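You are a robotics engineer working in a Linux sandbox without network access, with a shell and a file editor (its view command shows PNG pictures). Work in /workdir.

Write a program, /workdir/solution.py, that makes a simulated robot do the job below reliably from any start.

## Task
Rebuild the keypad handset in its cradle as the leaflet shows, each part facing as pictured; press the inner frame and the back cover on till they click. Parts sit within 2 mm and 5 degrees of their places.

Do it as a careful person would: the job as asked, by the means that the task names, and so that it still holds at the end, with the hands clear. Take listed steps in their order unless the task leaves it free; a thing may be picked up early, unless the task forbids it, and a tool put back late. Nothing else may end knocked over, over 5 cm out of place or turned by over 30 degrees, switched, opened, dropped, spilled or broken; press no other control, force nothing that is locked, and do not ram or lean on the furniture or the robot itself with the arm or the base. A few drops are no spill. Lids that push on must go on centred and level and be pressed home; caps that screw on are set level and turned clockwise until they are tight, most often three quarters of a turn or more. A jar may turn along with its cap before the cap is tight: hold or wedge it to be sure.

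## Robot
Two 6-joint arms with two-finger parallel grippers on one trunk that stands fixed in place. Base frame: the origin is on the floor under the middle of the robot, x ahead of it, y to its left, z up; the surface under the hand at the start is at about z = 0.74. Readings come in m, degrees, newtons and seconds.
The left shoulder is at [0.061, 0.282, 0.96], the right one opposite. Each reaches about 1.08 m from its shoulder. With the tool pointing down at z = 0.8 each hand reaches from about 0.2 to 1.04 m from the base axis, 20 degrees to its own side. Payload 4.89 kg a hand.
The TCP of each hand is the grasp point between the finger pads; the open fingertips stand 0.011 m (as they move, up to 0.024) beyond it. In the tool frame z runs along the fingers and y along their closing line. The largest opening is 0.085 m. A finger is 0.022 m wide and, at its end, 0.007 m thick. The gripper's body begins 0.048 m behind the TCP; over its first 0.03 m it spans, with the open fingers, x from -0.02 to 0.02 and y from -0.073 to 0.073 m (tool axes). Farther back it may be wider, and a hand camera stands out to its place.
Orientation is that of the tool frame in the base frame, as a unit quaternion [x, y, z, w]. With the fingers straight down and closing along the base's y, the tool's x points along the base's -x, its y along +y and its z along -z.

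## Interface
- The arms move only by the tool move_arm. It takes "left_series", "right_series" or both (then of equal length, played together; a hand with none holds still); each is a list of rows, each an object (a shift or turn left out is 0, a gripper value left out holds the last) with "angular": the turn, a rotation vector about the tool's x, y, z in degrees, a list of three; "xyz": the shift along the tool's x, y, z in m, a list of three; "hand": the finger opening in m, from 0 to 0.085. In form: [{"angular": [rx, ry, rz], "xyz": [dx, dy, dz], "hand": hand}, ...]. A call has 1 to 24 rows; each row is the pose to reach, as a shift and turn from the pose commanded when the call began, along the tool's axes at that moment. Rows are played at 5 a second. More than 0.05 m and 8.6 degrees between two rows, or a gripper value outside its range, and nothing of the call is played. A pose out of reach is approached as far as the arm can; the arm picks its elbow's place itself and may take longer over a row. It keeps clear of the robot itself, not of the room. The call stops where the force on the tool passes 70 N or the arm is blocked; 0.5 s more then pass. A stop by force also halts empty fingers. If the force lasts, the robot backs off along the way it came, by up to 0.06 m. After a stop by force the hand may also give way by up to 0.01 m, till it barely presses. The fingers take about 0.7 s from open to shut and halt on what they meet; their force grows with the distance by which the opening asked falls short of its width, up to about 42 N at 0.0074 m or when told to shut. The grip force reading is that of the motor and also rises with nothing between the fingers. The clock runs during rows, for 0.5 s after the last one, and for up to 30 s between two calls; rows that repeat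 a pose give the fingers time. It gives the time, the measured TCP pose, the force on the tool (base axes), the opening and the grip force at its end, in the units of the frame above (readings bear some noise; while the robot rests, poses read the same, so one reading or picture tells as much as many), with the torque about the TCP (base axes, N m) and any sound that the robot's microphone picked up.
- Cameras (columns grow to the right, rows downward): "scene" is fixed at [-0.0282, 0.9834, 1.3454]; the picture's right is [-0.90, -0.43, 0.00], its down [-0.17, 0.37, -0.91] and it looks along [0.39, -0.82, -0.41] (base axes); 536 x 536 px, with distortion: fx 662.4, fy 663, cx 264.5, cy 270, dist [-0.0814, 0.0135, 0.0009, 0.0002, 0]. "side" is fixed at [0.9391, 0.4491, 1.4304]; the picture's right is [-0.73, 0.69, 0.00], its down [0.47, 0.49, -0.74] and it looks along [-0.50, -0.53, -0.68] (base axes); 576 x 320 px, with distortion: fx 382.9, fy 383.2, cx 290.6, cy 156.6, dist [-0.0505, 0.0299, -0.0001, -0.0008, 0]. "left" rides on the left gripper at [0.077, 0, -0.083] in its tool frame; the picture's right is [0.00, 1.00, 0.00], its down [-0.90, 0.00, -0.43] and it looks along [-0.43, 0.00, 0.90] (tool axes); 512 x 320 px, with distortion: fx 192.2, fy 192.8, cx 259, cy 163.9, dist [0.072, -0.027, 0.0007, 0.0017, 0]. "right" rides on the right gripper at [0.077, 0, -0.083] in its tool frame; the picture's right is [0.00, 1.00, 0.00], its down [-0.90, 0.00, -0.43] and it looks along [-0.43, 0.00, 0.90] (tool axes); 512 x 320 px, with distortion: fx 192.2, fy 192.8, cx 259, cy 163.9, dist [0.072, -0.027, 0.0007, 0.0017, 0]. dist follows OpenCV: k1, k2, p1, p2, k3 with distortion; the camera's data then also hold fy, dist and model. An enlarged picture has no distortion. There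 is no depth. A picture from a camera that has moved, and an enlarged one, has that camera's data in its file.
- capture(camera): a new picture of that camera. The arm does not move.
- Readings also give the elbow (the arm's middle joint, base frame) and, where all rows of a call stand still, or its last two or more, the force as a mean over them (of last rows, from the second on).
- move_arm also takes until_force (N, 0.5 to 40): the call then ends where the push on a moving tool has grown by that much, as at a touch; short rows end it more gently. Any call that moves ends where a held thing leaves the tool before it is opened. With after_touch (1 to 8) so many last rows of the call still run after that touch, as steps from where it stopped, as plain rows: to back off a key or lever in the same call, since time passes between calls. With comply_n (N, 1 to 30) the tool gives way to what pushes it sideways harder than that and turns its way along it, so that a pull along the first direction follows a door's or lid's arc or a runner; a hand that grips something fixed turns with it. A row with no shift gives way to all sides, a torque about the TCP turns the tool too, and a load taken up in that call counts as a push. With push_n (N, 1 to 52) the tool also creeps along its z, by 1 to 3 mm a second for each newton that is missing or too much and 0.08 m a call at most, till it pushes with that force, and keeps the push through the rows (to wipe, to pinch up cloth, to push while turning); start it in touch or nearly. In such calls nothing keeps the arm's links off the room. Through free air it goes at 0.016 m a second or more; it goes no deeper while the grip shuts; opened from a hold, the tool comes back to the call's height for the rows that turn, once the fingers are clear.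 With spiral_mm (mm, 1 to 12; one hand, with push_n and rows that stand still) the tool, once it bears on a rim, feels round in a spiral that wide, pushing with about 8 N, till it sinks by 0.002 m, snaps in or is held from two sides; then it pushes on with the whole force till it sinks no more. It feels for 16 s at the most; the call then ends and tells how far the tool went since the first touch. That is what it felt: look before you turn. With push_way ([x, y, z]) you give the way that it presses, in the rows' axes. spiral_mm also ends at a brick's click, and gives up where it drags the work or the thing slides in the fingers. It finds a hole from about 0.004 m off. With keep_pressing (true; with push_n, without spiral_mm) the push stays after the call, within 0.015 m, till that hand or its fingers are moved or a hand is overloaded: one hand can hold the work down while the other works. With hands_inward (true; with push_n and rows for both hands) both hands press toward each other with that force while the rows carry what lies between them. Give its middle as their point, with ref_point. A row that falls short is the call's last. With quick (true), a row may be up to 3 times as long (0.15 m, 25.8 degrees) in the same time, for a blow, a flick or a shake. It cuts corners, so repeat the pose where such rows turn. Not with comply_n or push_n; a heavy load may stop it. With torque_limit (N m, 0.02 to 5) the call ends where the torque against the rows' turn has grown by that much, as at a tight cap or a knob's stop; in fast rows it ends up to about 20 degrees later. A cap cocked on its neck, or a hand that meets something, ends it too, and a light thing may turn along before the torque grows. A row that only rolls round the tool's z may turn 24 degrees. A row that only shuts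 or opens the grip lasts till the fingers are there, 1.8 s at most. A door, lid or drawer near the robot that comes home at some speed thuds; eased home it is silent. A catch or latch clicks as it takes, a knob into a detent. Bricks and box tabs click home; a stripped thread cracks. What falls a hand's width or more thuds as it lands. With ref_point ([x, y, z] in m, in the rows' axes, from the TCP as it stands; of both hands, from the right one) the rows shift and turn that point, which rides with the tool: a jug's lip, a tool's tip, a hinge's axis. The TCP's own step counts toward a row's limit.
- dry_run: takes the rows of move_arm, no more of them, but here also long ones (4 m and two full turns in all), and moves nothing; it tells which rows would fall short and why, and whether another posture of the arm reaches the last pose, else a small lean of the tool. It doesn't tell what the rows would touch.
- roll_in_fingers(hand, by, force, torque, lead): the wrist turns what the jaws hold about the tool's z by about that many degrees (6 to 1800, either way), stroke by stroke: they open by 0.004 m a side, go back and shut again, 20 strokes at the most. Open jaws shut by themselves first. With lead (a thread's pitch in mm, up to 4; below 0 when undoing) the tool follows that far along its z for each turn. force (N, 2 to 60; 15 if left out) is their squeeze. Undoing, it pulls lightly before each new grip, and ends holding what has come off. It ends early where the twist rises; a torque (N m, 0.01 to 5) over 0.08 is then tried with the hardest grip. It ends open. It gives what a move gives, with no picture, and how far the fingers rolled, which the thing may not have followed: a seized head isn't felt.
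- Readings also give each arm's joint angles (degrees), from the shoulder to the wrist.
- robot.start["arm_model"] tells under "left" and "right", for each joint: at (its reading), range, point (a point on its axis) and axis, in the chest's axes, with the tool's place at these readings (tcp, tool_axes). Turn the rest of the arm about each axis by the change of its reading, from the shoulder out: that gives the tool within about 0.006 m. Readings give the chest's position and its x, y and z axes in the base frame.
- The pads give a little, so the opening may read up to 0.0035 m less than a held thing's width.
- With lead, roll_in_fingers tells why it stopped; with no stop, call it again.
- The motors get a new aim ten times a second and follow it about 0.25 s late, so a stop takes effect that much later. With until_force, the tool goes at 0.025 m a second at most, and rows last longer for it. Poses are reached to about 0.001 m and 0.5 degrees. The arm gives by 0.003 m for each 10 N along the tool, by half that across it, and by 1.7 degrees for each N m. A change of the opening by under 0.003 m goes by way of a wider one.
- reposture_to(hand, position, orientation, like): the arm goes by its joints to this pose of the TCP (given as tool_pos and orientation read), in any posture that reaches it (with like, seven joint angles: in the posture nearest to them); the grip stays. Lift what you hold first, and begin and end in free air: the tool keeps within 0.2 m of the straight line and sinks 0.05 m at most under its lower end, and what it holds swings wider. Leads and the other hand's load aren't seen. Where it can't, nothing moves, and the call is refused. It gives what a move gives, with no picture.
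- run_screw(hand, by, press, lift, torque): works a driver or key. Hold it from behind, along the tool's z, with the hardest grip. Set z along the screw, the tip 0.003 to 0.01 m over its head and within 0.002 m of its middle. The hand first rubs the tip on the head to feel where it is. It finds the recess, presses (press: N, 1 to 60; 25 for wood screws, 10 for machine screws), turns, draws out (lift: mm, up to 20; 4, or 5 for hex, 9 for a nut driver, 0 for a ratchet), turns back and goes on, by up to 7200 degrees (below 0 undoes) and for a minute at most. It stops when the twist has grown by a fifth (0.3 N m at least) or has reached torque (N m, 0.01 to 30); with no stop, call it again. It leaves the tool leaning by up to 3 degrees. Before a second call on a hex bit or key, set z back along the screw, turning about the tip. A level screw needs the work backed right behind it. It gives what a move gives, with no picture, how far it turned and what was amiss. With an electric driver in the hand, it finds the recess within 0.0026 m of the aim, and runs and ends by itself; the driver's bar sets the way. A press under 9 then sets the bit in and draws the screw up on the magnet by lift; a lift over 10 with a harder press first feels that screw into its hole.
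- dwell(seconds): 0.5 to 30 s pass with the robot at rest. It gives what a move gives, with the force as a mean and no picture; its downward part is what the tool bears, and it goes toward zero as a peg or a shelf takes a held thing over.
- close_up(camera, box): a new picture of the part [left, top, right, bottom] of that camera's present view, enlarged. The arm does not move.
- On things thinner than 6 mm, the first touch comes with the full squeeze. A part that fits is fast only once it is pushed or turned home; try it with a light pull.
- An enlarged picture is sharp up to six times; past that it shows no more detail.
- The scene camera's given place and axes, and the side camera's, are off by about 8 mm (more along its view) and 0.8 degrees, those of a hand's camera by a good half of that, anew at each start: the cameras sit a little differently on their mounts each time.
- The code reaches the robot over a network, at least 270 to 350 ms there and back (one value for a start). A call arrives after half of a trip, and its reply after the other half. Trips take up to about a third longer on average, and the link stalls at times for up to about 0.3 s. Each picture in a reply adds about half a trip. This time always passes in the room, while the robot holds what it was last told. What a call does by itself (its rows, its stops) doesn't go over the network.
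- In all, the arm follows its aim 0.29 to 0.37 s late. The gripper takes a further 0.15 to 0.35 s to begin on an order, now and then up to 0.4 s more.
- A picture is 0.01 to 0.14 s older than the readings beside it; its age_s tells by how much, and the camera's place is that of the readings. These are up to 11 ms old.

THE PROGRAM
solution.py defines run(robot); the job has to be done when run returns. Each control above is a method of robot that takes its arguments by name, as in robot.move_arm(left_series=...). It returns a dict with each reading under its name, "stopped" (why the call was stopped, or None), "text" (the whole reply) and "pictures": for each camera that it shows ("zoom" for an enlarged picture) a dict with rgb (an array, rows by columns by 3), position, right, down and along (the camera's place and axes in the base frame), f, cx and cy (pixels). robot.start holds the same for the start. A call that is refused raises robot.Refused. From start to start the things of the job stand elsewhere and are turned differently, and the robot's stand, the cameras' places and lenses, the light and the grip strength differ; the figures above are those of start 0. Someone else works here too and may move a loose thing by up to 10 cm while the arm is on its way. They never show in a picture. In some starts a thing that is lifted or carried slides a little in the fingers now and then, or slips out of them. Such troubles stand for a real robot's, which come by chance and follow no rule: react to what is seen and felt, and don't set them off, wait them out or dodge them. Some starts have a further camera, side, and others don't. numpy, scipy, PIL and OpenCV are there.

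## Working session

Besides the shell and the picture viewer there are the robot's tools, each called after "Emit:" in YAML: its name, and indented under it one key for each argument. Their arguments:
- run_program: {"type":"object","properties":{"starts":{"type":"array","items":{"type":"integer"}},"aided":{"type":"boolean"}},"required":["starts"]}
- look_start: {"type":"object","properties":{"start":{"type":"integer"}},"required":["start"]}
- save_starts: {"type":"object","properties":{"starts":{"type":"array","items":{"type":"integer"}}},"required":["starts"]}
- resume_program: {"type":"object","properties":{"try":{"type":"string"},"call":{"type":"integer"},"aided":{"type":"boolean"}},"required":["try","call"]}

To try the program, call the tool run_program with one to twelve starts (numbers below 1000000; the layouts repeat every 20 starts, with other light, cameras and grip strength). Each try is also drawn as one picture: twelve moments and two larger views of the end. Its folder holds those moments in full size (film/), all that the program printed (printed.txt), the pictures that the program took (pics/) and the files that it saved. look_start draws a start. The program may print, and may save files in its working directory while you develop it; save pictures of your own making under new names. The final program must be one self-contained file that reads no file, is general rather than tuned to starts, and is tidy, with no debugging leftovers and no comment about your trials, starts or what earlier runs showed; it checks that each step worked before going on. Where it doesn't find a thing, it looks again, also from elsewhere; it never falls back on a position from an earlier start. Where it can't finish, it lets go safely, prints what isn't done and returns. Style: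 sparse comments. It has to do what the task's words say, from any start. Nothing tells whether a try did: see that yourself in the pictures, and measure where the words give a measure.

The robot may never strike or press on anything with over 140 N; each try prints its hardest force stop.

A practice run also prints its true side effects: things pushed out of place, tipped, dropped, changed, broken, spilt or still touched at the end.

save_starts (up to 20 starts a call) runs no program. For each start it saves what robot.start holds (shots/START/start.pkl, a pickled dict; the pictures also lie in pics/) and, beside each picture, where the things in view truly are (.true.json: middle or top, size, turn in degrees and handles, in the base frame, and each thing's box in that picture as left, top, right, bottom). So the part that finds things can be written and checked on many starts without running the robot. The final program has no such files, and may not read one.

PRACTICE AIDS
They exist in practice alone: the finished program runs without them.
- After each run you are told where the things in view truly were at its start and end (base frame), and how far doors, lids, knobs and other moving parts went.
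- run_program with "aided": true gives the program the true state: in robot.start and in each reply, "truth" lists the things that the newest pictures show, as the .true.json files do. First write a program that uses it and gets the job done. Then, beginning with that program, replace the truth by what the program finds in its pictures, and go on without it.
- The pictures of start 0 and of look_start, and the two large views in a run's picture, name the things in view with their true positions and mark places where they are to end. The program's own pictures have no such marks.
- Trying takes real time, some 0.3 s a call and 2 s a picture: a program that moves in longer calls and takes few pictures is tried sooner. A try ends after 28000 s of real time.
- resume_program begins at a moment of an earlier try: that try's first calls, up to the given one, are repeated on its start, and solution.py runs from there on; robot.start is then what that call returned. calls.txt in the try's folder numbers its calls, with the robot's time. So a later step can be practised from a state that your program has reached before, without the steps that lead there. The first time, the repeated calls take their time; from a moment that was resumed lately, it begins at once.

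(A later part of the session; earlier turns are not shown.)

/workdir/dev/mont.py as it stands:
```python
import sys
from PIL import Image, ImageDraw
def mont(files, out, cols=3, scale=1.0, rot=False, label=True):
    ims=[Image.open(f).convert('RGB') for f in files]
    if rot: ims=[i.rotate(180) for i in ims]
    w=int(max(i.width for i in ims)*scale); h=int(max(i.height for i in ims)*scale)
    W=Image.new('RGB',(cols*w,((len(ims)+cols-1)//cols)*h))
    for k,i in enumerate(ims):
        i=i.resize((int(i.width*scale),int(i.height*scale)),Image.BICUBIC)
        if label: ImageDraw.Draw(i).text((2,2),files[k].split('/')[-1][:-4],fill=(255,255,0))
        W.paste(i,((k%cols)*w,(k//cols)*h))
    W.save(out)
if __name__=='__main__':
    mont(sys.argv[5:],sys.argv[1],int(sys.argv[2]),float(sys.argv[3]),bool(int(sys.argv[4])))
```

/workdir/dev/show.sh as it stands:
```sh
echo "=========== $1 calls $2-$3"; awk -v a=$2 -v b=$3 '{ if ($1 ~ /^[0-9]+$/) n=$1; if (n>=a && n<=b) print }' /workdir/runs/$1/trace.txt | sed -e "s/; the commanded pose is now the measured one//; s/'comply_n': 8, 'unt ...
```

View /tmp/m.png

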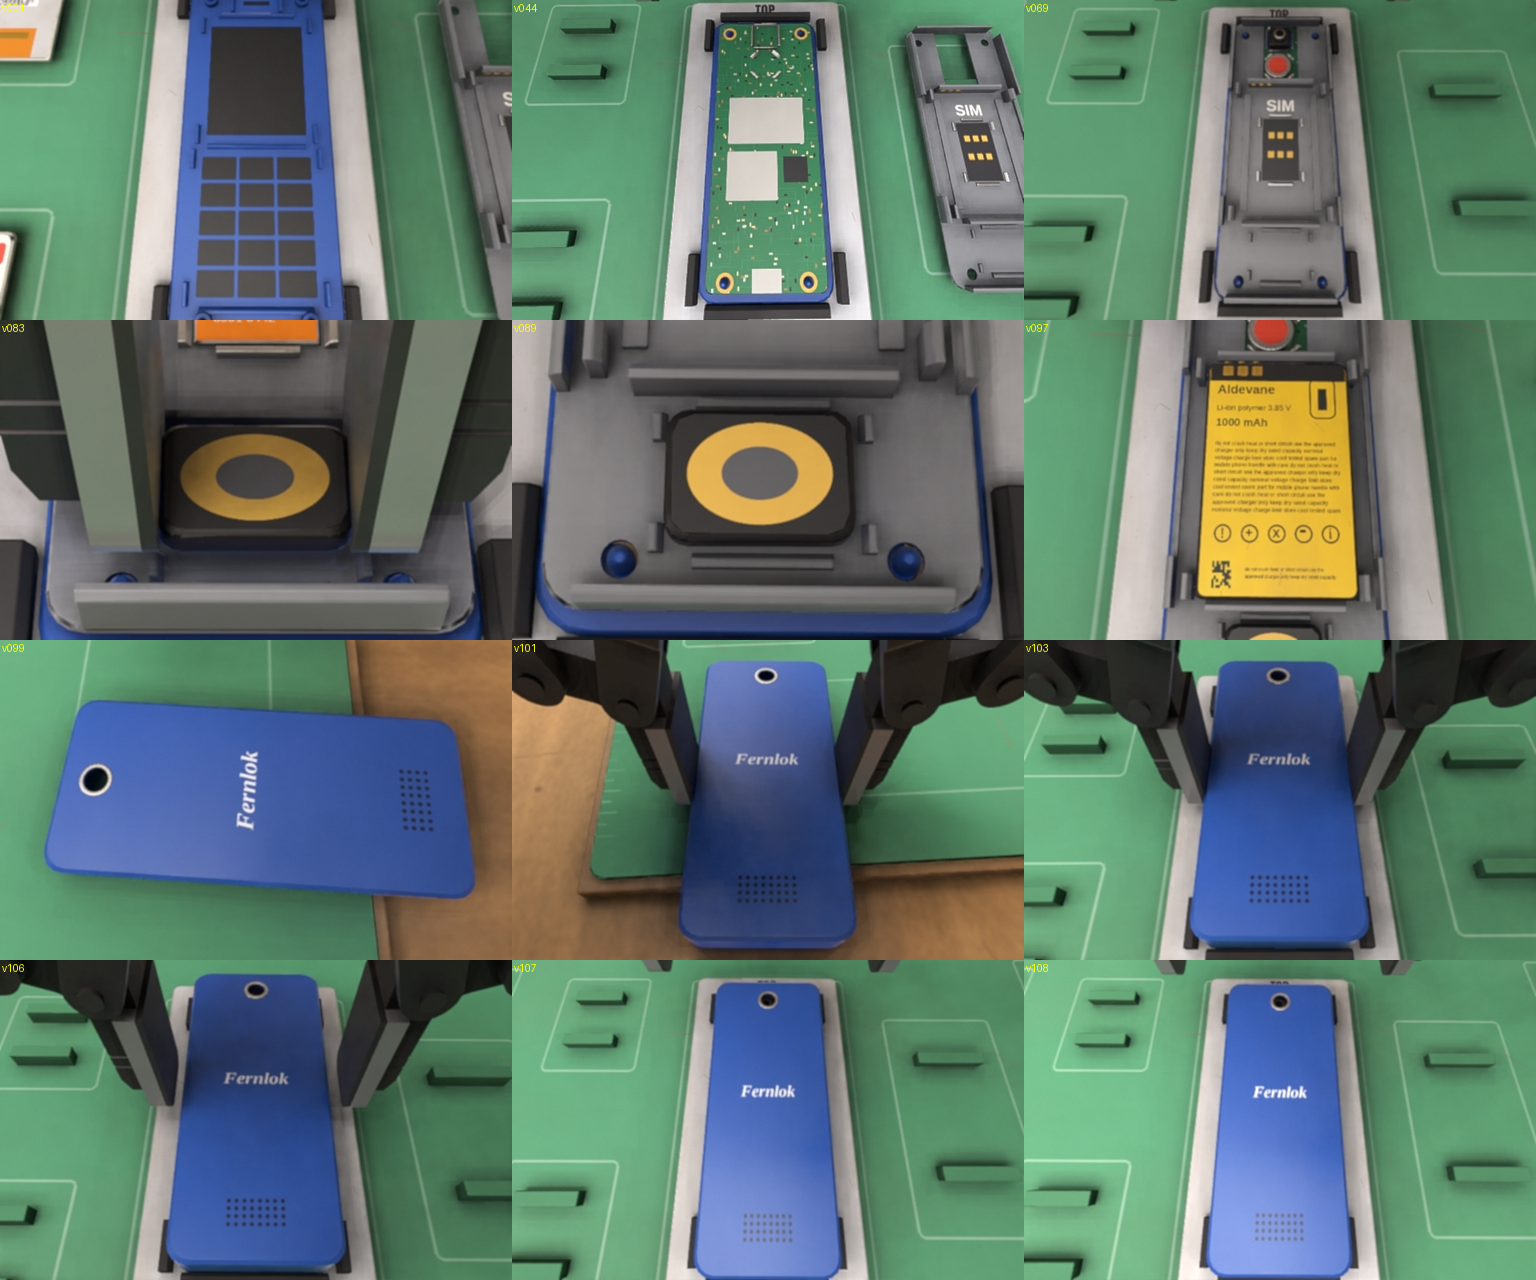

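```bash
cd /workdir && grep -n "back cover" runs/017_start7/log.txt | head; tail -22 runs/017_start7/log.txt | cut -c1-200; tail -42 runs/017_start7/trace.txt | cut -c1-250; grep -c . runs/017_start7/calls.txt; grep -i "heard\|snap" runs/017_start7/calls.txt | head
```

```text
119:[322 v94 522s] ---- back cover ((0.56 [ 367.55 -264.08  748.08] -80) (-0.07 [ 360.88 -229.08  748.08] 100) (-0.16 [ 372.55 -299.08  748.08] -80))
128:[346 v101 562s] RESULT back cover <[ 0.11 -0.03 -0.08] [ 0.31  0.12 -0.11]> 0.83
[300 v88 490s] gripped 34.10 7.10 <[ 0.22 -0.01  0.34] [0.11 0.23 0.05]>
[301 v89 490s] load <[ 0.66 -0.16 -0.  ] [ 0.    0.   -0.25]> 0.87 34.10
[305 v90 496s] in hand <[-0.03  0.06  0.  ] [ 0.    0.   -0.18]> 0.88 34.10
[310 v90 504s] hover True [0.98 0.26 6.2 ]
[314 v91 510s] in hand <[ 0.14  0.01 -0.  ] [-0.  0.  0.]> 0.99 34.10
[314 v91 510s] down <[1.02 0.25 0.12] [ 0.05  0.   -0.04]> [-0.3  0.5  2.7] 1
[320 v93 518s] RESULT battery <[0.43 0.01 0.47] [0.16 0.43 0.11]> 0.91
[322 v94 522s] ---- back cover ((0.56 [ 367.55 -264.08  748.08] -80) (-0.07 [ 360.88 -229.08  748.08] 100) (-0.16 [ 372.55 -299.08  748.08] -80))
[324 v95 526s] inspect ((<[ 368.91 -264.99  747.8 ] [ -0.     0.   -80.49]> 0.96 0.50) (<[ 368.88 -264.94  747.72] [ 0.    0.   99.38]> 0.53 0.38))
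[327 v96 532s] before <[ 369.02 -265.22  747.47] [ -0.12   0.7  -80.5 ]> 0.88
[329 v96 537s] gripped 49.50 6.30 <[0.34 0.45 0.37] [0.01 0.16 0.01]>
[330 v97 537s] load <[-0.85 -0.1  -0.  ] [0.   0.   0.02]> 0.69 49.50
[334 v98 544s] in hand <[-0.02  0.03 -0.  ] [ 0.   -0.    0.01]> 0.66 49.50
[335 v98 546s] hover True [ 0.32  0.19 14.2 ]
[340 v99 554s] in hand <[ 0.32  0.01 -0.  ] [ 0.   -0.   -0.03]> 0.68 49.50
[340 v99 554s] down <[ 0.15 -0.07  0.34] [ 0.17  0.17 -0.1 ]> [ 0.1 -0.2  2.3] 1
[346 v101 562s] RESULT back cover <[ 0.11 -0.03 -0.08] [ 0.31  0.12 -0.11]> 0.83
[351 v101 573s] press 8 [-2.  -2.   6.6] [ 0.12 -0.24 -0.05] 0
[352 v101 576s] press 15 [-3.1 -2.4 14.5] [ 0.22 -0.14 -0.35] 0
[353 v101 579s] press 25 [-3.3 -4.7 25.9] [ 0.32  0.16 -0.55] 0
[354 v101 581s] press 40 [-6.2 -7.2 40.5] [ 0.52  0.36 -0.75] 0
[356 v101 586s] STOPPED it did not click
324 close_up {'camera': 'right', 'box': [139, 46, 353, 181]} []
325 530.1 right 11 [43.03 -0.27  3.14] [ 0.25 -0.05 80.32] 0.058 {} -> [ 369.9 -265.6  813.9] [0.3, 0.7, -0.7] 0.0585 0.1 []
326 531.7 right 3 [ 0.82 -0.87 18.21] [-0.01  0.16  0.4 ] 0.058 {} -> [ 369.2 -263.9  795.6] [-0.2, -0.2, 0.6] 0.0585 0.1 []
327 close_up {'camera': 'right', 'box': [115, 97, 380, 263]} []
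328 534.7 right 6 [-1.31 -0.07 21.62] [0. 0. 0.] None {'comply_n': 8, 'until_force': 6} -> [ 368.6 -264.9  773.6] [0.1, -0.5, 0.1] 0.0585 0.1 []
329 536.6 right 2 [0. 0. 0.] [0. 0. 0.] 0.047 {} -> [ 368.6 -264.9  773.6] [0.1, 0.4, 0.9] 0.0495 6.3 []
330 close_up {'camera': 'right', 'box': [90, 99, 402, 294]} []
      TRUE blue back cover [ 369. -265.  755.] (-170.0, 0)
331 539.2 right 5 [ -0.02   0.02 -40.38] [0. 0. 0.] None {} -> [ 368.3 -264.4  814. ] [0.3, 0.3, 0.4] 0.0495 6.1 []
332 542.5 right 11 [303.04  96.76  -0.32] [  0.     0.12 -80.42] None {} -> [414.6  49.7 813.8] [0.0, -1.5, 0.9] 0.0495 6.7 []
333 544.2 right 3 [0.84 0.75 4.  ] [-0.11 -0.11 -0.03] None {} -> [414.1  50.6 809.5] [0.4, 0.1, -1.4] 0.0495 6.7 []
334 close_up {'camera': 'right', 'box': [89, 97, 403, 293]} []
      TRUE blue back cover [414.  50. 791.] (-90.0, 0)
335 546.2 right 2 [ 0.33 -0.12  6.22] [0. 0. 0.] None {'comply_n': 8, 'until_force': 6} -> [414.1  50.6 803.5] [-0.5, 1.3, -0.3] 0.0495 6.6 []
336 548.2 right 5 [0. 0. 0.] [0. 0. 0.] None {'push_n': 2.5} -> [413.4  50.4 798.8] [-0.8, -0.3, 0.6] 0.0495 6.3 []
337 550.2 right 5 [0. 0. 0.] [0. 0. 0.] None {'push_n': 2.5} -> [413.7  50.4 794.4] [0.2, 0.2, 0.4] 0.0495 6.7 []
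338 552.3 right 5 [0. 0. 0.] [0. 0. 0.] None {'push_n': 2.5} -> [413.8  50.6 790.4] [0.4, 0.1, 1.4] 0.0495 6.4 []
339 554.3 right 5 [0. 0. 0.] [0. 0. 0.] None {'push_n': 2.5} -> [413.7  50.6 790.4] [0.1, -0.2, 2.3] 0.0495 6.1 []
340 close_up {'camera': 'right', 'box': [89, 97, 403, 293]} []
      TRUE small black earpiece [462.  51. 765.] (-90.0, 0)
      TRUE green main board [413.  51. 768.] (-90.0, 0)
      TRUE yellow battery [409.  51. 773.] (-90.0, 0)
      TRUE blue back cover [414.  50. 771.] (-90.0, 0)
341 556.4 right 2 [0. 0. 0.] [0. 0. 0.] 0.053 {} -> [413.5  50.3 789.7] [-0.4, -0.5, -0.7] 0.0535 0.0 []
342 558.2 right 4 [  0.05   0.02 -12.  ] [0. 0. 0.] None {'comply_n': 8, 'until_force': 6} -> [413.7  50.5 802. ] [0.9, 0.2, 0.0] 0.0535 0.1 []
343 close_up {'camera': 'right', 'box': [106, 97, 387, 273]} []
      TRUE yellow battery [409.  51. 774.] (-90.0, 0)
344 560.1 right 1 [  0.05   0.04 -12.15] [0. 0. 0.] None {} -> [413.3  50.2 814.3] [-0.9, -0.9, -0.5] 0.0535 0.1 []
345 562.0 right 4 [-44.81   0.36 -16.77] [ 0.11 -0.23 -0.23] 0.07 {} -> [458.4  49.7 830.1] [-0.3, 0.0, 0.4] 0.071 0.0 []
346 close_up {'camera': 'right', 'box': [83, 0, 414, 207]} []
347 565.0 right 4 [45.14  0.47 16.4 ] [-0.05  0.3  -0.08] 0.0 {} -> [413.2  51.  814.1] [0.0, 0.9, 0.0] 0.0 22.2 []
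348 566.6 right 3 [-0.01 -0.67  8.55] [0. 0. 0.] None {'comply_n': 8, 'until_force': 6} -> [413.1  49.7 805.9] [1.0, 0.0, 0.1] 0.0 22.5 []
349 568.7 right 5 [0. 0. 0.] [0. 0. 0.] None {'push_n': 3} -> [413.2  50.  801.7] [-0.4, 0.0, 3.6] 0.0 18.0 []
350 570.7 right 5 [0. 0. 0.] [0. 0. 0.] None {'push_n': 3} -> [413.2  50.  801.7] [-0.7, -0.1, 2.7] 0.0 17.8 []
351 573.4 right 8 [0. 0. 0.] [0. 0. 0.] None {'push_n': 8} -> [413.3  50.1 801.5] [-2.0, -2.0, 6.6] 0.0 18.2 []
352 576.1 right 8 [0. 0. 0.] [0. 0. 0.] None {'push_n': 15} -> [413.4  50.2 801.2] [-3.1, -2.4, 14.5] 0.0 17.8 []
353 578.7 right 8 [0. 0. 0.] [0. 0. 0.] None {'push_n': 25} -> [413.5  50.5 801. ] [-3.3, -4.7, 25.9] 0.0 17.9 []
354 581.3 right 8 [0. 0. 0.] [0. 0. 0.] None {'push_n': 40} -> [413.7  50.7 800.8] [-6.2, -7.2, 40.5] 0.0 18.3 []
355 583.3 right 5 [0. 0. 0.] [0. 0. 0.] None {'push_n': 2} -> [413.5  50.6 801.8] [1.0, 0.4, 2.7] 0.0 18.4 []
356 585.6 right 6 [  0.03   0.06 -15.  ] [0. 0. 0.] None {} -> [413.1  49.5 814.9] [-0.2, -0.3, 0.1] 0.0 22.0 []
357 587.2 right 3 [  0.3    0.15 -75.1 ] [0. 0. 0.] None {} -> [413.2  50.6 889.3] [-1.3, 0.3, -0.6] 0.0 22.4 []
358 591.0 right 14 [ -53.95 -387.82 -132.47] [ 0.23 -0.23  0.34] None {} -> [ 467.7 -338.1 1022.3] [0.0, 0.0, 0.1] 0.0 22.5 []
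358
```

```bash
cd /workdir && for n in earpiece display keypad "main board" "vibration motor" lens "inner frame" "SIM card" loudspeaker battery "back cover"; do echo "== $n"; grep -h "RESULT $n" runs/017_*/log.txt | sed -e 's/.*<//' -e 's/[][>]//g' | awk '{printf "%5.1f %5.1f %5.1f | %5.1f %5.1f %5.1f | %.2f  ;  ", $1,$2,$3,$4,$5,$6,$7; if (NR%3==0) print ""} END {print ""}'; done; grep -h "press \|snap" runs/017_*/log.txt | cut -c1-100 | head -60
```

```text
== earpiece
  0.4   0.2   0.8 |   0.4   1.1  -0.3 | 1.00  ;    0.2   0.3   0.8 |   0.6   1.3   0.0 | 1.00  ;    0.1   0.2   0.7 |   0.4   1.5   0.0 | 1.00  ;  
  0.0   0.4   0.7 |  -0.3  -0.7   0.1 | 1.00  ;   -0.0   0.6   0.9 |   1.0   0.8   0.1 | 1.00  ;    0.0   0.3   0.7 |   0.1   1.3  -0.2 | 1.00  ;  
 -0.1   0.1   1.0 |   0.7   0.7   0.5 | 1.00  ;    0.2  -0.1   0.7 |   0.2   0.7  -0.3 | 1.00  ;   -0.4   0.6   1.2 |   0.8   1.7   0.2 | 1.00  ;  
  0.6   0.1   0.8 |   0.3   0.6   1.6 | 1.00  ;    0.1  -0.2   0.5 |   0.5  -0.3   0.6 | 1.00  ;    0.6   0.5   0.7 |   1.0   2.4   0.1 | 1.00  ;  

== display
 -0.3   0.1   1.0 |  -0.2   1.0  -0.2 | 0.82  ;   -0.3   0.0   0.4 |  -0.2   1.1   0.0 | 0.94  ;   -0.4   0.1   0.4 |   0.2   0.9  -0.1 | 0.99  ;  
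  0.2   0.1   0.4 |  -0.1  -0.1   0.2 | 0.98  ;   -0.1   0.1   0.9 |  -0.0   0.9   0.2 | 0.97  ;   -0.3  -0.4   0.1 |   0.0   0.4   0.0 | 0.98  ;  
 -0.5   0.6   1.1 |   0.1   1.3   0.1 | 0.96  ;    0.2  -0.1   0.5 |  -0.1   0.8  -0.2 | 0.97  ;   -0.5  -0.1   0.7 |   0.1   1.2  -0.0 | 0.99  ;  
 -0.3   0.0   1.0 |   0.4   0.8   0.0 | 0.98  ;   -0.4   0.2   0.4 |  -0.0   0.6   0.1 | 0.93  ;   -0.5   0.6   1.3 |  -0.2   3.3  -0.1 | 0.91  ;  

== keypad
  0.1  -0.5   0.1 |   0.0   0.4  -0.1 | 1.00  ;    0.1  -0.7   0.3 |  -0.3   0.8  -0.2 | 0.99  ;    0.1  -0.3   0.1 |   0.1   0.4  -0.2 | 1.00  ;  
  0.0   0.0   1.1 |   0.0   0.4   0.1 | 0.87  ;   -0.1   0.0   0.2 |  -0.1   0.7  -0.1 | 1.00  ;    0.0  -0.2   0.1 |   0.0   0.3   0.2 | 1.00  ;  
 -0.2   0.2   0.7 |   0.1   1.0  -0.0 | 1.00  ;   -0.1   0.1   0.5 |  -0.1   0.8  -0.2 | 1.00  ;   -0.0  -0.3   0.4 |   0.1   1.0  -0.1 | 1.00  ;  
  0.3   0.2   0.4 |   0.2   0.5   0.0 | 1.00  ;    0.5   0.2   0.1 |  -0.2   0.8  -0.0 | 1.00  ;  
== main board
 -0.3   0.2  -0.0 |   0.1  -0.2  -0.1 | 0.96  ;    0.5  -0.3  -0.3 |  -0.2  -0.1  -0.2 | 0.96  ;   -0.2  -0.3  -0.2 |   0.1  -0.3   0.3 | 0.95  ;  
  0.3   0.4  -0.2 |  -0.4  -1.1   0.2 | 0.80  ;    0.1  -0.1  -0.3 |  -0.0  -0.2  -0.2 | 0.96  ;   -0.1   0.2  -0.1 |   0.0  -0.6  -0.2 | 0.96  ;  
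  0.3   0.2  -0.2 |   0.2  -0.1  -0.1 | 0.95  ;    0.1   0.1  -0.1 |  -0.1  -0.1  -0.0 | 0.90  ;   -0.2   0.1  -0.0 |   0.2   0.1   0.0 | 0.94  ;  
 -0.0   0.3  -0.1 |   0.4  -0.3   0.1 | 0.87  ;    0.1  -0.3  -0.1 |  -0.1   0.1   0.3 | 0.93  ;  
== vibration motor
 -0.1   0.1   0.2 |   0.1   1.6  -0.0 | 1.00  ;    0.0   0.5  -0.3 |  -0.1   1.1   0.0 | 1.00  ;   -0.3   0.1   0.6 |  -0.9   0.8  -0.0 | 0.66  ;  
 -0.3  -0.1   0.2 |  -0.2   1.3   0.0 | 0.82  ;   -0.2   0.4  -0.2 |  -0.2   1.5  -0.0 | 1.00  ;    0.1   0.2  -0.1 |  -0.1   0.9   0.0 | 1.00  ;  
 -0.3   0.2   0.5 |  -0.1   1.2   0.0 | 0.80  ;   -0.0   0.1   0.2 |  -0.3   1.8  -0.0 | 1.00  ;    0.2   0.1  -0.3 |   0.1   1.5  -0.0 | 1.00  ;  
 -0.1   0.0   0.2 |  -0.1   1.2  -0.0 | 1.00  ;    0.2   0.5   0.0 |  -0.2   1.9  -0.0 | 1.00  ;  
== lens
 -0.2   0.7   1.0 |  -0.0   0.2  -0.0 | 1.00  ;    0.0   1.3  -0.1 |   0.0  -0.4   0.0 | 1.00  ;    0.5  -0.0   0.1 |  -0.1  -0.4   0.0 | 1.00  ;  
  0.4  -0.1   0.4 |  -0.2  -0.6   0.0 | 1.00  ;   -0.5   0.9   0.4 |  -0.1   0.4  -0.0 | 0.61  ;   -0.4   0.4   1.1 |  -0.3  -0.1   0.0 | 0.97  ;  
 -0.4   0.6   0.5 |  -0.2  -0.1   0.0 | 1.00  ;    0.0   1.0   0.0 |  -0.5  -0.4   0.0 | 1.00  ;   -0.0  -0.7   0.4 |  -0.2   0.4  -0.0 | 1.00  ;  
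  0.3   0.3   0.4 |  -0.2  -0.6   0.0 | 1.00  ;    0.0   0.6   0.1 |   0.0  -0.1   0.0 | 1.00  ;  
== inner frame
  0.2  -0.1  -0.1 |  -0.0  -0.2   0.1 | 0.89  ;    0.0  -0.0   0.6 |   0.1  -0.2  -0.4 | 0.89  ;   -0.2   0.0   1.1 |   0.0  -0.3  -0.3 | 0.97  ;  
  0.3  -0.1   0.1 |   0.4  -0.4   0.3 | 0.90  ;   -0.5  -0.2   1.2 |   0.1  -0.3  -0.0 | 0.65  ;    0.0  -0.1   0.2 |  -0.1  -0.2  -0.1 | 0.72  ;  
  0.3  -0.0   0.2 |  -0.1  -0.3  -0.1 | 0.90  ;   -0.2   0.2   0.0 |  -0.1  -0.1  -0.1 | 0.95  ;   -0.2   0.2   0.1 |   0.1   0.0  -0.1 | 0.88  ;  
 -0.3  -0.0   0.3 |   0.1   0.4  -0.1 | 0.91  ;   -0.1  -0.1   1.6 |  -0.1  -0.0   0.2 | 0.94  ;  
== SIM card
  0.5   0.2  -0.4 |   0.2  -1.4  -0.0 | 0.91  ;    0.6  -0.2   0.6 |  -0.7  -1.1  -0.0 | 0.94  ;   -0.5   1.4   0.8 |   3.7  -1.0  -0.7 | 0.91  ;  
  0.2  -0.8   0.6 |  -0.0  -1.5  -0.2 | 0.95  ;    0.2  -0.1   0.1 |   0.5  -1.1   0.3 | 0.99  ;    0.3   0.0   0.1 |   0.2  -0.6   0.5 | 0.98  ;  
  0.3  -0.1  -0.3 |  -0.0  -1.4   0.2 | 0.99  ;   -0.4  -0.2   0.5 |   0.4  -0.3   0.3 | 0.97  ;   -0.4   0.4   0.9 |   0.4   0.1  -0.3 | 0.98  ;  
 -0.1   0.2   0.5 |   0.7   0.2  -0.7 | 0.95  ;    0.1   0.1   0.2 |   0.0  -0.8  -0.6 | 0.98  ;  
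== loudspeaker
 -0.2  -0.6   0.6 |  -0.3   0.3  -0.6 | 1.00  ;    0.8   0.1   0.6 |   0.3  -0.7  -0.5 | 1.00  ;   -0.4   1.0   1.6 |   5.7  -0.2   3.9 | 1.00  ;  
  0.5   1.0   1.3 |   0.1   0.2   0.2 | 1.00  ;    1.2   0.4   0.9 |  -0.3   0.4   0.4 | 1.00  ;    0.1   0.1   0.3 |  -0.3  -0.7  -0.2 | 1.00  ;  
  0.3  -0.7   1.1 |  -0.3   0.8  -0.8 | 1.00  ;    0.9  -1.0   0.7 |   0.0   0.3   0.1 | 1.00  ;    0.9  -1.0   0.5 |   0.2   0.5  -0.1 | 1.00  ;  
  0.9   0.0   0.8 |   0.1   0.0   0.5 | 1.00  ;  
== battery
  0.3   0.0   0.3 |  -0.1   0.0  -0.1 | 0.99  ;   -0.6   0.4   1.1 |   0.1   0.0  -0.1 | 0.97  ;   -0.2   0.3   1.3 |   0.2   0.3  -0.2 | 0.97  ;  
 -0.0   0.2   0.7 |  -0.1   0.1  -0.2 | 0.91  ;    0.1   0.2   1.1 |  -0.1   0.1  -0.1 | 0.97  ;    0.3   0.1   0.9 |  -0.1   0.3  -0.0 | 0.99  ;  
 -0.1   0.2   0.8 |   0.2   0.2  -0.1 | 0.99  ;    0.4   0.0   0.5 |   0.2   0.4   0.1 | 0.91  ;   -0.5   0.1   1.1 |   0.0   0.5   0.2 | 0.99  ;  

== back cover
  0.6  -0.1  -0.3 |   0.2  -0.2  -0.0 | 0.65  ;    0.0   0.2   1.0 |  -0.8  -0.4  -0.1 | 0.65  ;    0.0  -0.2   1.0 |  -0.1   0.1   0.1 | 0.51  ;  
 -0.0   0.1   0.9 |  -0.1   0.1   0.4 | 0.73  ;   -0.1   0.1  -0.3 |  -0.1   0.2  -0.1 | 0.72  ;   -0.0   0.0   1.2 |  -0.0  -0.3   0.1 | 0.90  ;  
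 -1.8  -0.2   1.2 |   0.3  -0.5   0.1 | 0.62  ;    0.1  -0.0  -0.1 |   0.3   0.1  -0.1 | 0.83  ;   -0.9  -0.1   1.1 |   0.2  -0.6   0.1 | 0.62  ;  

[226 v65 353s]    >> (heard: snap)
[240 v68 374s] press 8 [ 0.1 -1.   8.8] [ 0.47  0.74 -0.4 ] 1
[349 v98 536s]    >> (heard: snap)
[363 v101 557s] press 8 [-2.6 -1.   9.2] [ 0.06  0.44 -0.2 ] 1
[239 v70 392s]    >> (heard: snap)
[255 v73 419s] press 8 [-0.6 -0.9  7.7] [0.35 0.54 0.  ] 1
[368 v106 601s]    >> (heard: snap)
[370 v106 606s] press 8 [-1.5 -1.1  7.4] [0.17 0.23 0.1 ] 1
[241 v72 377s]    >> (heard: snap)
[243 v72 382s] press 8 [0.7 0.  9.5] [ 0.69  0.17 -0.4 ] 1
[215 v65 334s]    >> (heard: snap)
[229 v68 355s] press 8 [-1.  -0.9  7.5] [0.49 0.09 0.05] 1
[231 v68 386s]    >> (heard: snap)
[233 v68 390s] press 8 [-0.1 -0.8  7.8] [ 0.76  0.62 -0.  ] 1
[380 v107 619s]    >> (heard: snap)
[382 v107 624s] press 8 [-0.6 -0.5  6.8] [0.59 0.72 0.1 ] 1
[210 v65 349s]    >> (heard: snap)
[225 v68 373s] press 8 [-1.  -1.7  9. ] [ 0.84  0.25 -0.3 ] 1
[340 v101 562s]    >> (heard: snap)
[342 v101 566s] press 8 [-1.5 -1.5  7.9] [ 0.27 -0.22  0.  ] 1
[207 v65 344s]    >> (heard: snap)
[223 v68 370s] press 8 [-2.8 -1.2  8.9] [ 0.19  0.64 -0.1 ] 1
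[324 v98 532s]    >> (heard: snap)
[338 v101 558s] press 8 [-2.5 -1.3 10.3] [ 0.47 -0.08 -0.1 ] 1
[219 v65 355s]    >> (heard: snap)
[233 v68 378s] press 8 [ 0.6 -1.2  9.3] [ 0.2   0.63 -0.1 ] 1
[364 v105 576s]    >> (heard: snap)
[366 v105 580s] press 8 [ 1.1 -0.6  7.2] [0.47 0.34 0.2 ] 1
[227 v65 347s]    >> (heard: snap)
[242 v68 369s] press 8 [ 1.1 -0.3  6.7] [ 0.1   0.14 -0.  ] 1
[221 v65 366s]    >> (heard: snap)
[236 v68 390s] press 8 [-1.3 -2.3  9.8] [ 0.55  0.09 -0.05] 1
[351 v101 573s] press 8 [-2.  -2.   6.6] [ 0.12 -0.24 -0.05] 0
[352 v101 576s] press 15 [-3.1 -2.4 14.5] [ 0.22 -0.14 -0.35] 0
[353 v101 579s] press 25 [-3.3 -4.7 25.9] [ 0.32  0.16 -0.55] 0
[354 v101 581s] press 40 [-6.2 -7.2 40.5] [ 0.52  0.36 -0.75] 0
[259 v76 402s]    >> (heard: snap)
[261 v76 407s] press 8 [-1.4 -0.8  9.6] [ 0.59  0.39 -0.25] 1
[403 v117 616s]    >> (heard: snap)
[405 v117 621s] press 8 [-1.3 -1.2  9.5] [ 0.13  0.37 -0.25] 1
```

```bash
cd /workdir && grep -n "down\|RESULT SIM" runs/017_start12/log.txt | tail -3 | cut -c1-150; n=$(grep "RESULT SIM" runs/017_start12/log.txt | head -1 | sed 's/\[\([0-9]*\).*/\1/'); sh dev/show.sh 017_start12 $((n-13)) $n; n=$(grep "RESULT loudsp" runs/017_start14/log.txt | head -1 | sed 's/\[\([0-9]*\).*/\1/'); sh dev/show.sh 017_start14 $((n-11)) $n
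```

```text
92:[229 v70 359s] down <[-0.14  0.09  0.74] [ 0.01  0.05 -0.34]> [0.4 0.  3.5] 0
105:[267 v79 417s] down <[-0.22 -0.43  3.38] [-0.29 -0.03 -0.13]> [1.7 0.3 3.2] 1
106:[273 v81 424s] RESULT SIM card <[-0.49  1.44  0.78] [ 3.68 -1.   -0.71]> 0.91
=========== 017_start12 calls 260-273
260 408.3 right 5 [ 19.59 171.01  -0.44] [-0.11 -0.11 -0.08] None {} -> [408.5  52.8 815.4] [1.2, -0.6, -0.1] 0.0155 8.2 []
261 409.9 right 3 [ 0.36 -2.7  12.29] [ 0.23  0.11 -0.2 ] None {} -> [409.   49.  802.3] [0.9, 0.8, 1.5] 0.0155 9.0 []
262 close_up {'right', 'box': [221, 167, 307, 221]} []
      TRUE orange sim card [409.  49. 781.] (-90.0, 0)
263 411.7 right 2 [0.9  1.13 5.7 ] [0.32 0.13 0.42] None {C} -> [408.3  49.8 797.2] [-0.2, 1.0, -1.2] 0.0155 8.8 []
264 413.1 right 2 [0.06 0.21 0.3 ] [0. 0. 0.] None {C} -> [408.2  49.9 796.3] [0.1, 0.3, 0.5] 0.0155 8.3 []
265 415.0 right 5 [0. 0. 0.] [0. 0. 0.] None {'push_n': 2.5} -> [408.   49.9 795. ] [1.6, 0.0, 2.6] 0.0155 8.8 []
266 417.0 right 5 [0. 0. 0.] [0. 0. 0.] None {'push_n': 2.5} -> [407.9  49.8 795. ] [1.7, 0.3, 3.2] 0.0155 8.5 []
267 close_up {'right', 'box': [221, 167, 307, 221]} []
      TRUE square phone camera [460.  50. 771.] (-89.0, 0)
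      TRUE orange sim card [408.  50. 773.] (-90.0, 1)
268 418.9 right 2 [0. 0. 0.] [0. 0. 0.] 0.018 {} -> [407.7  50.1 795. ] [-0.2, 0.0, 1.7] 0.0177 0.0 []
269 420.6 right 4 [  0.02  -0.07 -12.  ] [0. 0. 0.] None {C} -> [407.6  49.9 805.8] [-0.7, -0.5, -0.4] 0.0177 0.1 []
270 close_up {'right', 'box': [221, 157, 307, 211]} []
      TRUE small black earpiece [461.  51. 765.] (-90.0, 0)
      TRUE square phone camera [460.  51. 772.] (-89.0, 0)
      TRUE orange sim card [408.  52. 771.] (-90.0, 5)
271 422.2 right 1 [-0.   -0.04 -8.22] [0. 0. 0.] None {} -> [408.2  50.1 814.4] [0.0, 0.0, 0.9] 0.0177 0.1 []
272 424.0 right 4 [-45.35   0.11  -5.33] [-0.34 -0.11 -0.23] 0.07 {} -> [453.   49.6 818.5] [0.5, 0.3, 0.4] 0.0701 0.0 []
273 close_up {'right', 'box': [214, 90, 314, 153]} []
[262 v78 410s] in hand <[-0.02 -0.06  0.  ] [ 0.   -0.   -0.04]> 0.53 15.50
[264 v78 413s] hover True [ 0.03 -0.31  4.8 ]
[267 v79 417s] in hand <[-0.01  0.07  0.  ] [ 0.   -0.   -0.04]> 0.58 15.50
[267 v79 417s] down <[-0.22 -0.43  3.38] [-0.29 -0.03 -0.13]> [1.7 0.3 3.2] 1
[273 v81 424s] RESULT SIM card <[-0.49  1.44  0.78] [ 3.68 -1.   -0.71]> 0.91
[273 v81 424s] MISS it did not sit in its place
=========== 017_start14 calls 283-294
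283 432.3 right 3 [ 0.07 -0.11 -6.57] [ 0.1  -0.17  0.  ] None {} -> [373.9  50.5 805.5] [-0.1, 0.4, 0.2] 0.0198 12.3 []
284 close_up {'right', 'box': [217, 171, 302, 224]} []
      TRUE white keypad [387.  50. 765.] (-90.0, 0)
      TRUE gold loudspeaker [371.  50. 783.] (-90.0, 1)
285 434.1 right 2 [0.9  0.05 5.11] [0. 0. 0.] None {C} -> [372.8  50.8 800.9] [0.1, 0.3, 0.2] 0.0198 11.9 []
286 436.0 right 5 [0. 0. 0.] [0. 0. 0.] None {'push_n': 2.5} -> [372.9  51.  800.4] [-0.3, -0.9, 2.0] 0.0198 12.2 []
287 437.9 right 5 [0. 0. 0.] [0. 0. 0.] None {'push_n': 2.5} -> [372.9  51.1 800.4] [-0.9, 0.9, 1.6] 0.0198 12.3 []
288 close_up {'right', 'box': [217, 171, 302, 224]} []
      TRUE gold loudspeaker [370.  51. 778.] (-90.0, 1)
289 439.8 right 2 [0. 0. 0.] [0. 0. 0.] 0.023 {} -> [372.9  50.9 800.3] [-0.8, 0.5, 1.9] 0.0233 0.2 []
290 441.5 right 4 [  0.05   0.02 -12.  ] [0. 0. 0.] None {C} -> [372.9  50.7 811.7] [1.4, 0.4, 0.7] 0.0233 0.1 []
291 close_up {'right', 'box': [216, 157, 302, 210]} []
      TRUE white keypad [387.  49. 765.] (-90.0, 0)
      TRUE gold loudspeaker [370.  51. 772.] (-86.0, 5)
      TRUE grey inner frame [414.  50. 772.] (-89.0, 0)
292 443.1 right 1 [ 0.01  0.01 -2.28] [0. 0. 0.] None {} -> [372.7  49.6 813.7] [0.3, 0.0, -0.1] 0.0233 0.1 []
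293 444.9 right 4 [-42.96   0.06  -5.31] [ 0.11 -0.34  0.8 ] 0.07 {} -> [415.4  51.7 819.2] [0.1, 0.1, -0.4] 0.07 0.0 []
294 close_up {'right', 'box': [215, 99, 300, 152]} []
[284 v86 432s] in hand <[-0.  0.  0.] [ 0.   -0.   -0.07]> 1.00 19.80
[285 v86 434s] hover True [-0.13  0.28  7.21]
[288 v87 438s] in hand <[0. 0. 0.] [ 0.   -0.   -0.06]> 1.00 19.80
[288 v87 438s] down <[-0.16  0.55  6.78] [ 0.12  0.17 -0.12]> [-0.9  0.9  1.6] 1
[294 v89 445s] RESULT loudspeaker <[-0.36  0.96  1.62] [ 5.68 -0.17  3.92]> 1.00
[294 v89 445s] MISS it did not sit in its place
```

```bash
cd /workdir && git init -q 2>/dev/null; cp dev/job.py dev/job_v2.py; cp dev/vision.py dev/vision_v2.py; cp dev/arm.py dev/arm_v2.py; rm -rf .git; grep -l "SLID <\[ 0.01 -0.06  1.55\|SLID <\[0.01 0.97 2.98" runs/018_*/log.txt; r=$(dirname $(grep -l "SLID <\[0.01 0.97 2.98" runs/018_*/log.txt)); grep -A22 -e "---- earpiece" $r/log.txt | cut -c1-170; r2=runs/017_start2;  python3 dev/mont.py /tmp/m.png 3 1 0 $r/v043.png $r/v044.png $r/v045.png $r2/v073.png $r2/v075.png $r2/v094.png $r2/v065.png $r2/v057.png $r2/v049.png
```

```text
runs/018_start0/log.txt
runs/018_start18/log.txt
[121 v40 192s] ---- earpiece ((0.72 [538.59 214.98 754.88] 0) (0.39 [412.59 294.58 754.88] 30) (0.33 [494.19 158.98 754.88] 0))
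[123 v41 196s] inspect ((<[538.07 214.96 754.88] [0.   0.   0.07]> 1.00 0.92))
[126 v42 202s] before <[538.1  214.95 755.12] [ 0.24 -0.31  0.16]> 1.00
[128 v42 206s] gripped 8.40 15.90 <[-0.44  0.19 -0.36] [0.08 0.24 0.16]>
[129 v43 206s] load <[ 0.06 -0.11 -0.  ] [ 0.   -0.    0.01]> 1.00 8.40
[131 v44 208s] in hand <[-0.01 -0.02 -0.  ] [-0.   -0.   -0.02]> 0.52 8.40
[131 v44 208s] SLID <[0.01 0.97 2.98] [-13.46   0.03  -0.03]> 0.48
[131 v44 208s]     CARRY earpiece 0 <[0.01 0.97 2.98] [-13.46   0.03  -0.03]> 8.40 15.60
[133 v45 210s] in hand <[-0.01 -0.15 -0.  ] [ 0.  0. -0.]> 0.47 8.40
[133 v45 210s] SLID <[-0.01 -0.63 -1.24] [-1.41  0.02  0.01]> 0.48
[133 v45 210s]     CARRY earpiece 1 <[0.01 0.06 1.92] [-14.87   0.05  -0.03]> 8.40 15.00
[135 v46 213s] in hand <[-0.01 -0.15 -0.  ] [0.   0.   0.01]> 0.47 8.40
[135 v46 213s] SLID <[-0.   -0.14 -0.29] [-0.42  0.03  0.02]> 0.45
[135 v46 213s]     CARRY earpiece 2 <[ 0.   -0.15  1.67] [-15.28   0.08  -0.02]> 8.40 15.50
[137 v47 216s] in hand <[-0.01 -0.15 -0.  ] [ 0.   -0.    0.01]> 0.48 8.40
[137 v47 216s] SLID <[ 0.   -0.06 -0.13] [-0.2   0.02  0.02]> 0.49
[137 v47 216s]     CARRY earpiece 3 <[ 0.   -0.24  1.56] [-15.48   0.11  -0.  ]> 8.40 16.10
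[140 v48 220s] in hand <[ 0.01 -0.07 -0.  ] [ 0.   -0.    0.03]> 0.55 8.40
[140 v48 220s] SLID <[-0.01  0.55 -1.66] [15.27  0.    0.03]> 0.99
[140 v48 220s]     CARRY earpiece end <[-0.01 -0.15 -0.19] [-0.21  0.11  0.01]> 8.40 15.70
[146 v49 231s] ---- vibration motor ((0.85 [388.59 214.98 754.88] 0) (0.68 [429.39 131.78 754.88] 0) (0.13 [495.79 152.98 754.88] 0))
[148 v50 234s] inspect ((<[388.04 215.17 754.88] [ 0.  0. -0.]> 1.00 0.94))
[148 v50 234s] Traceback (most recent call last):
```

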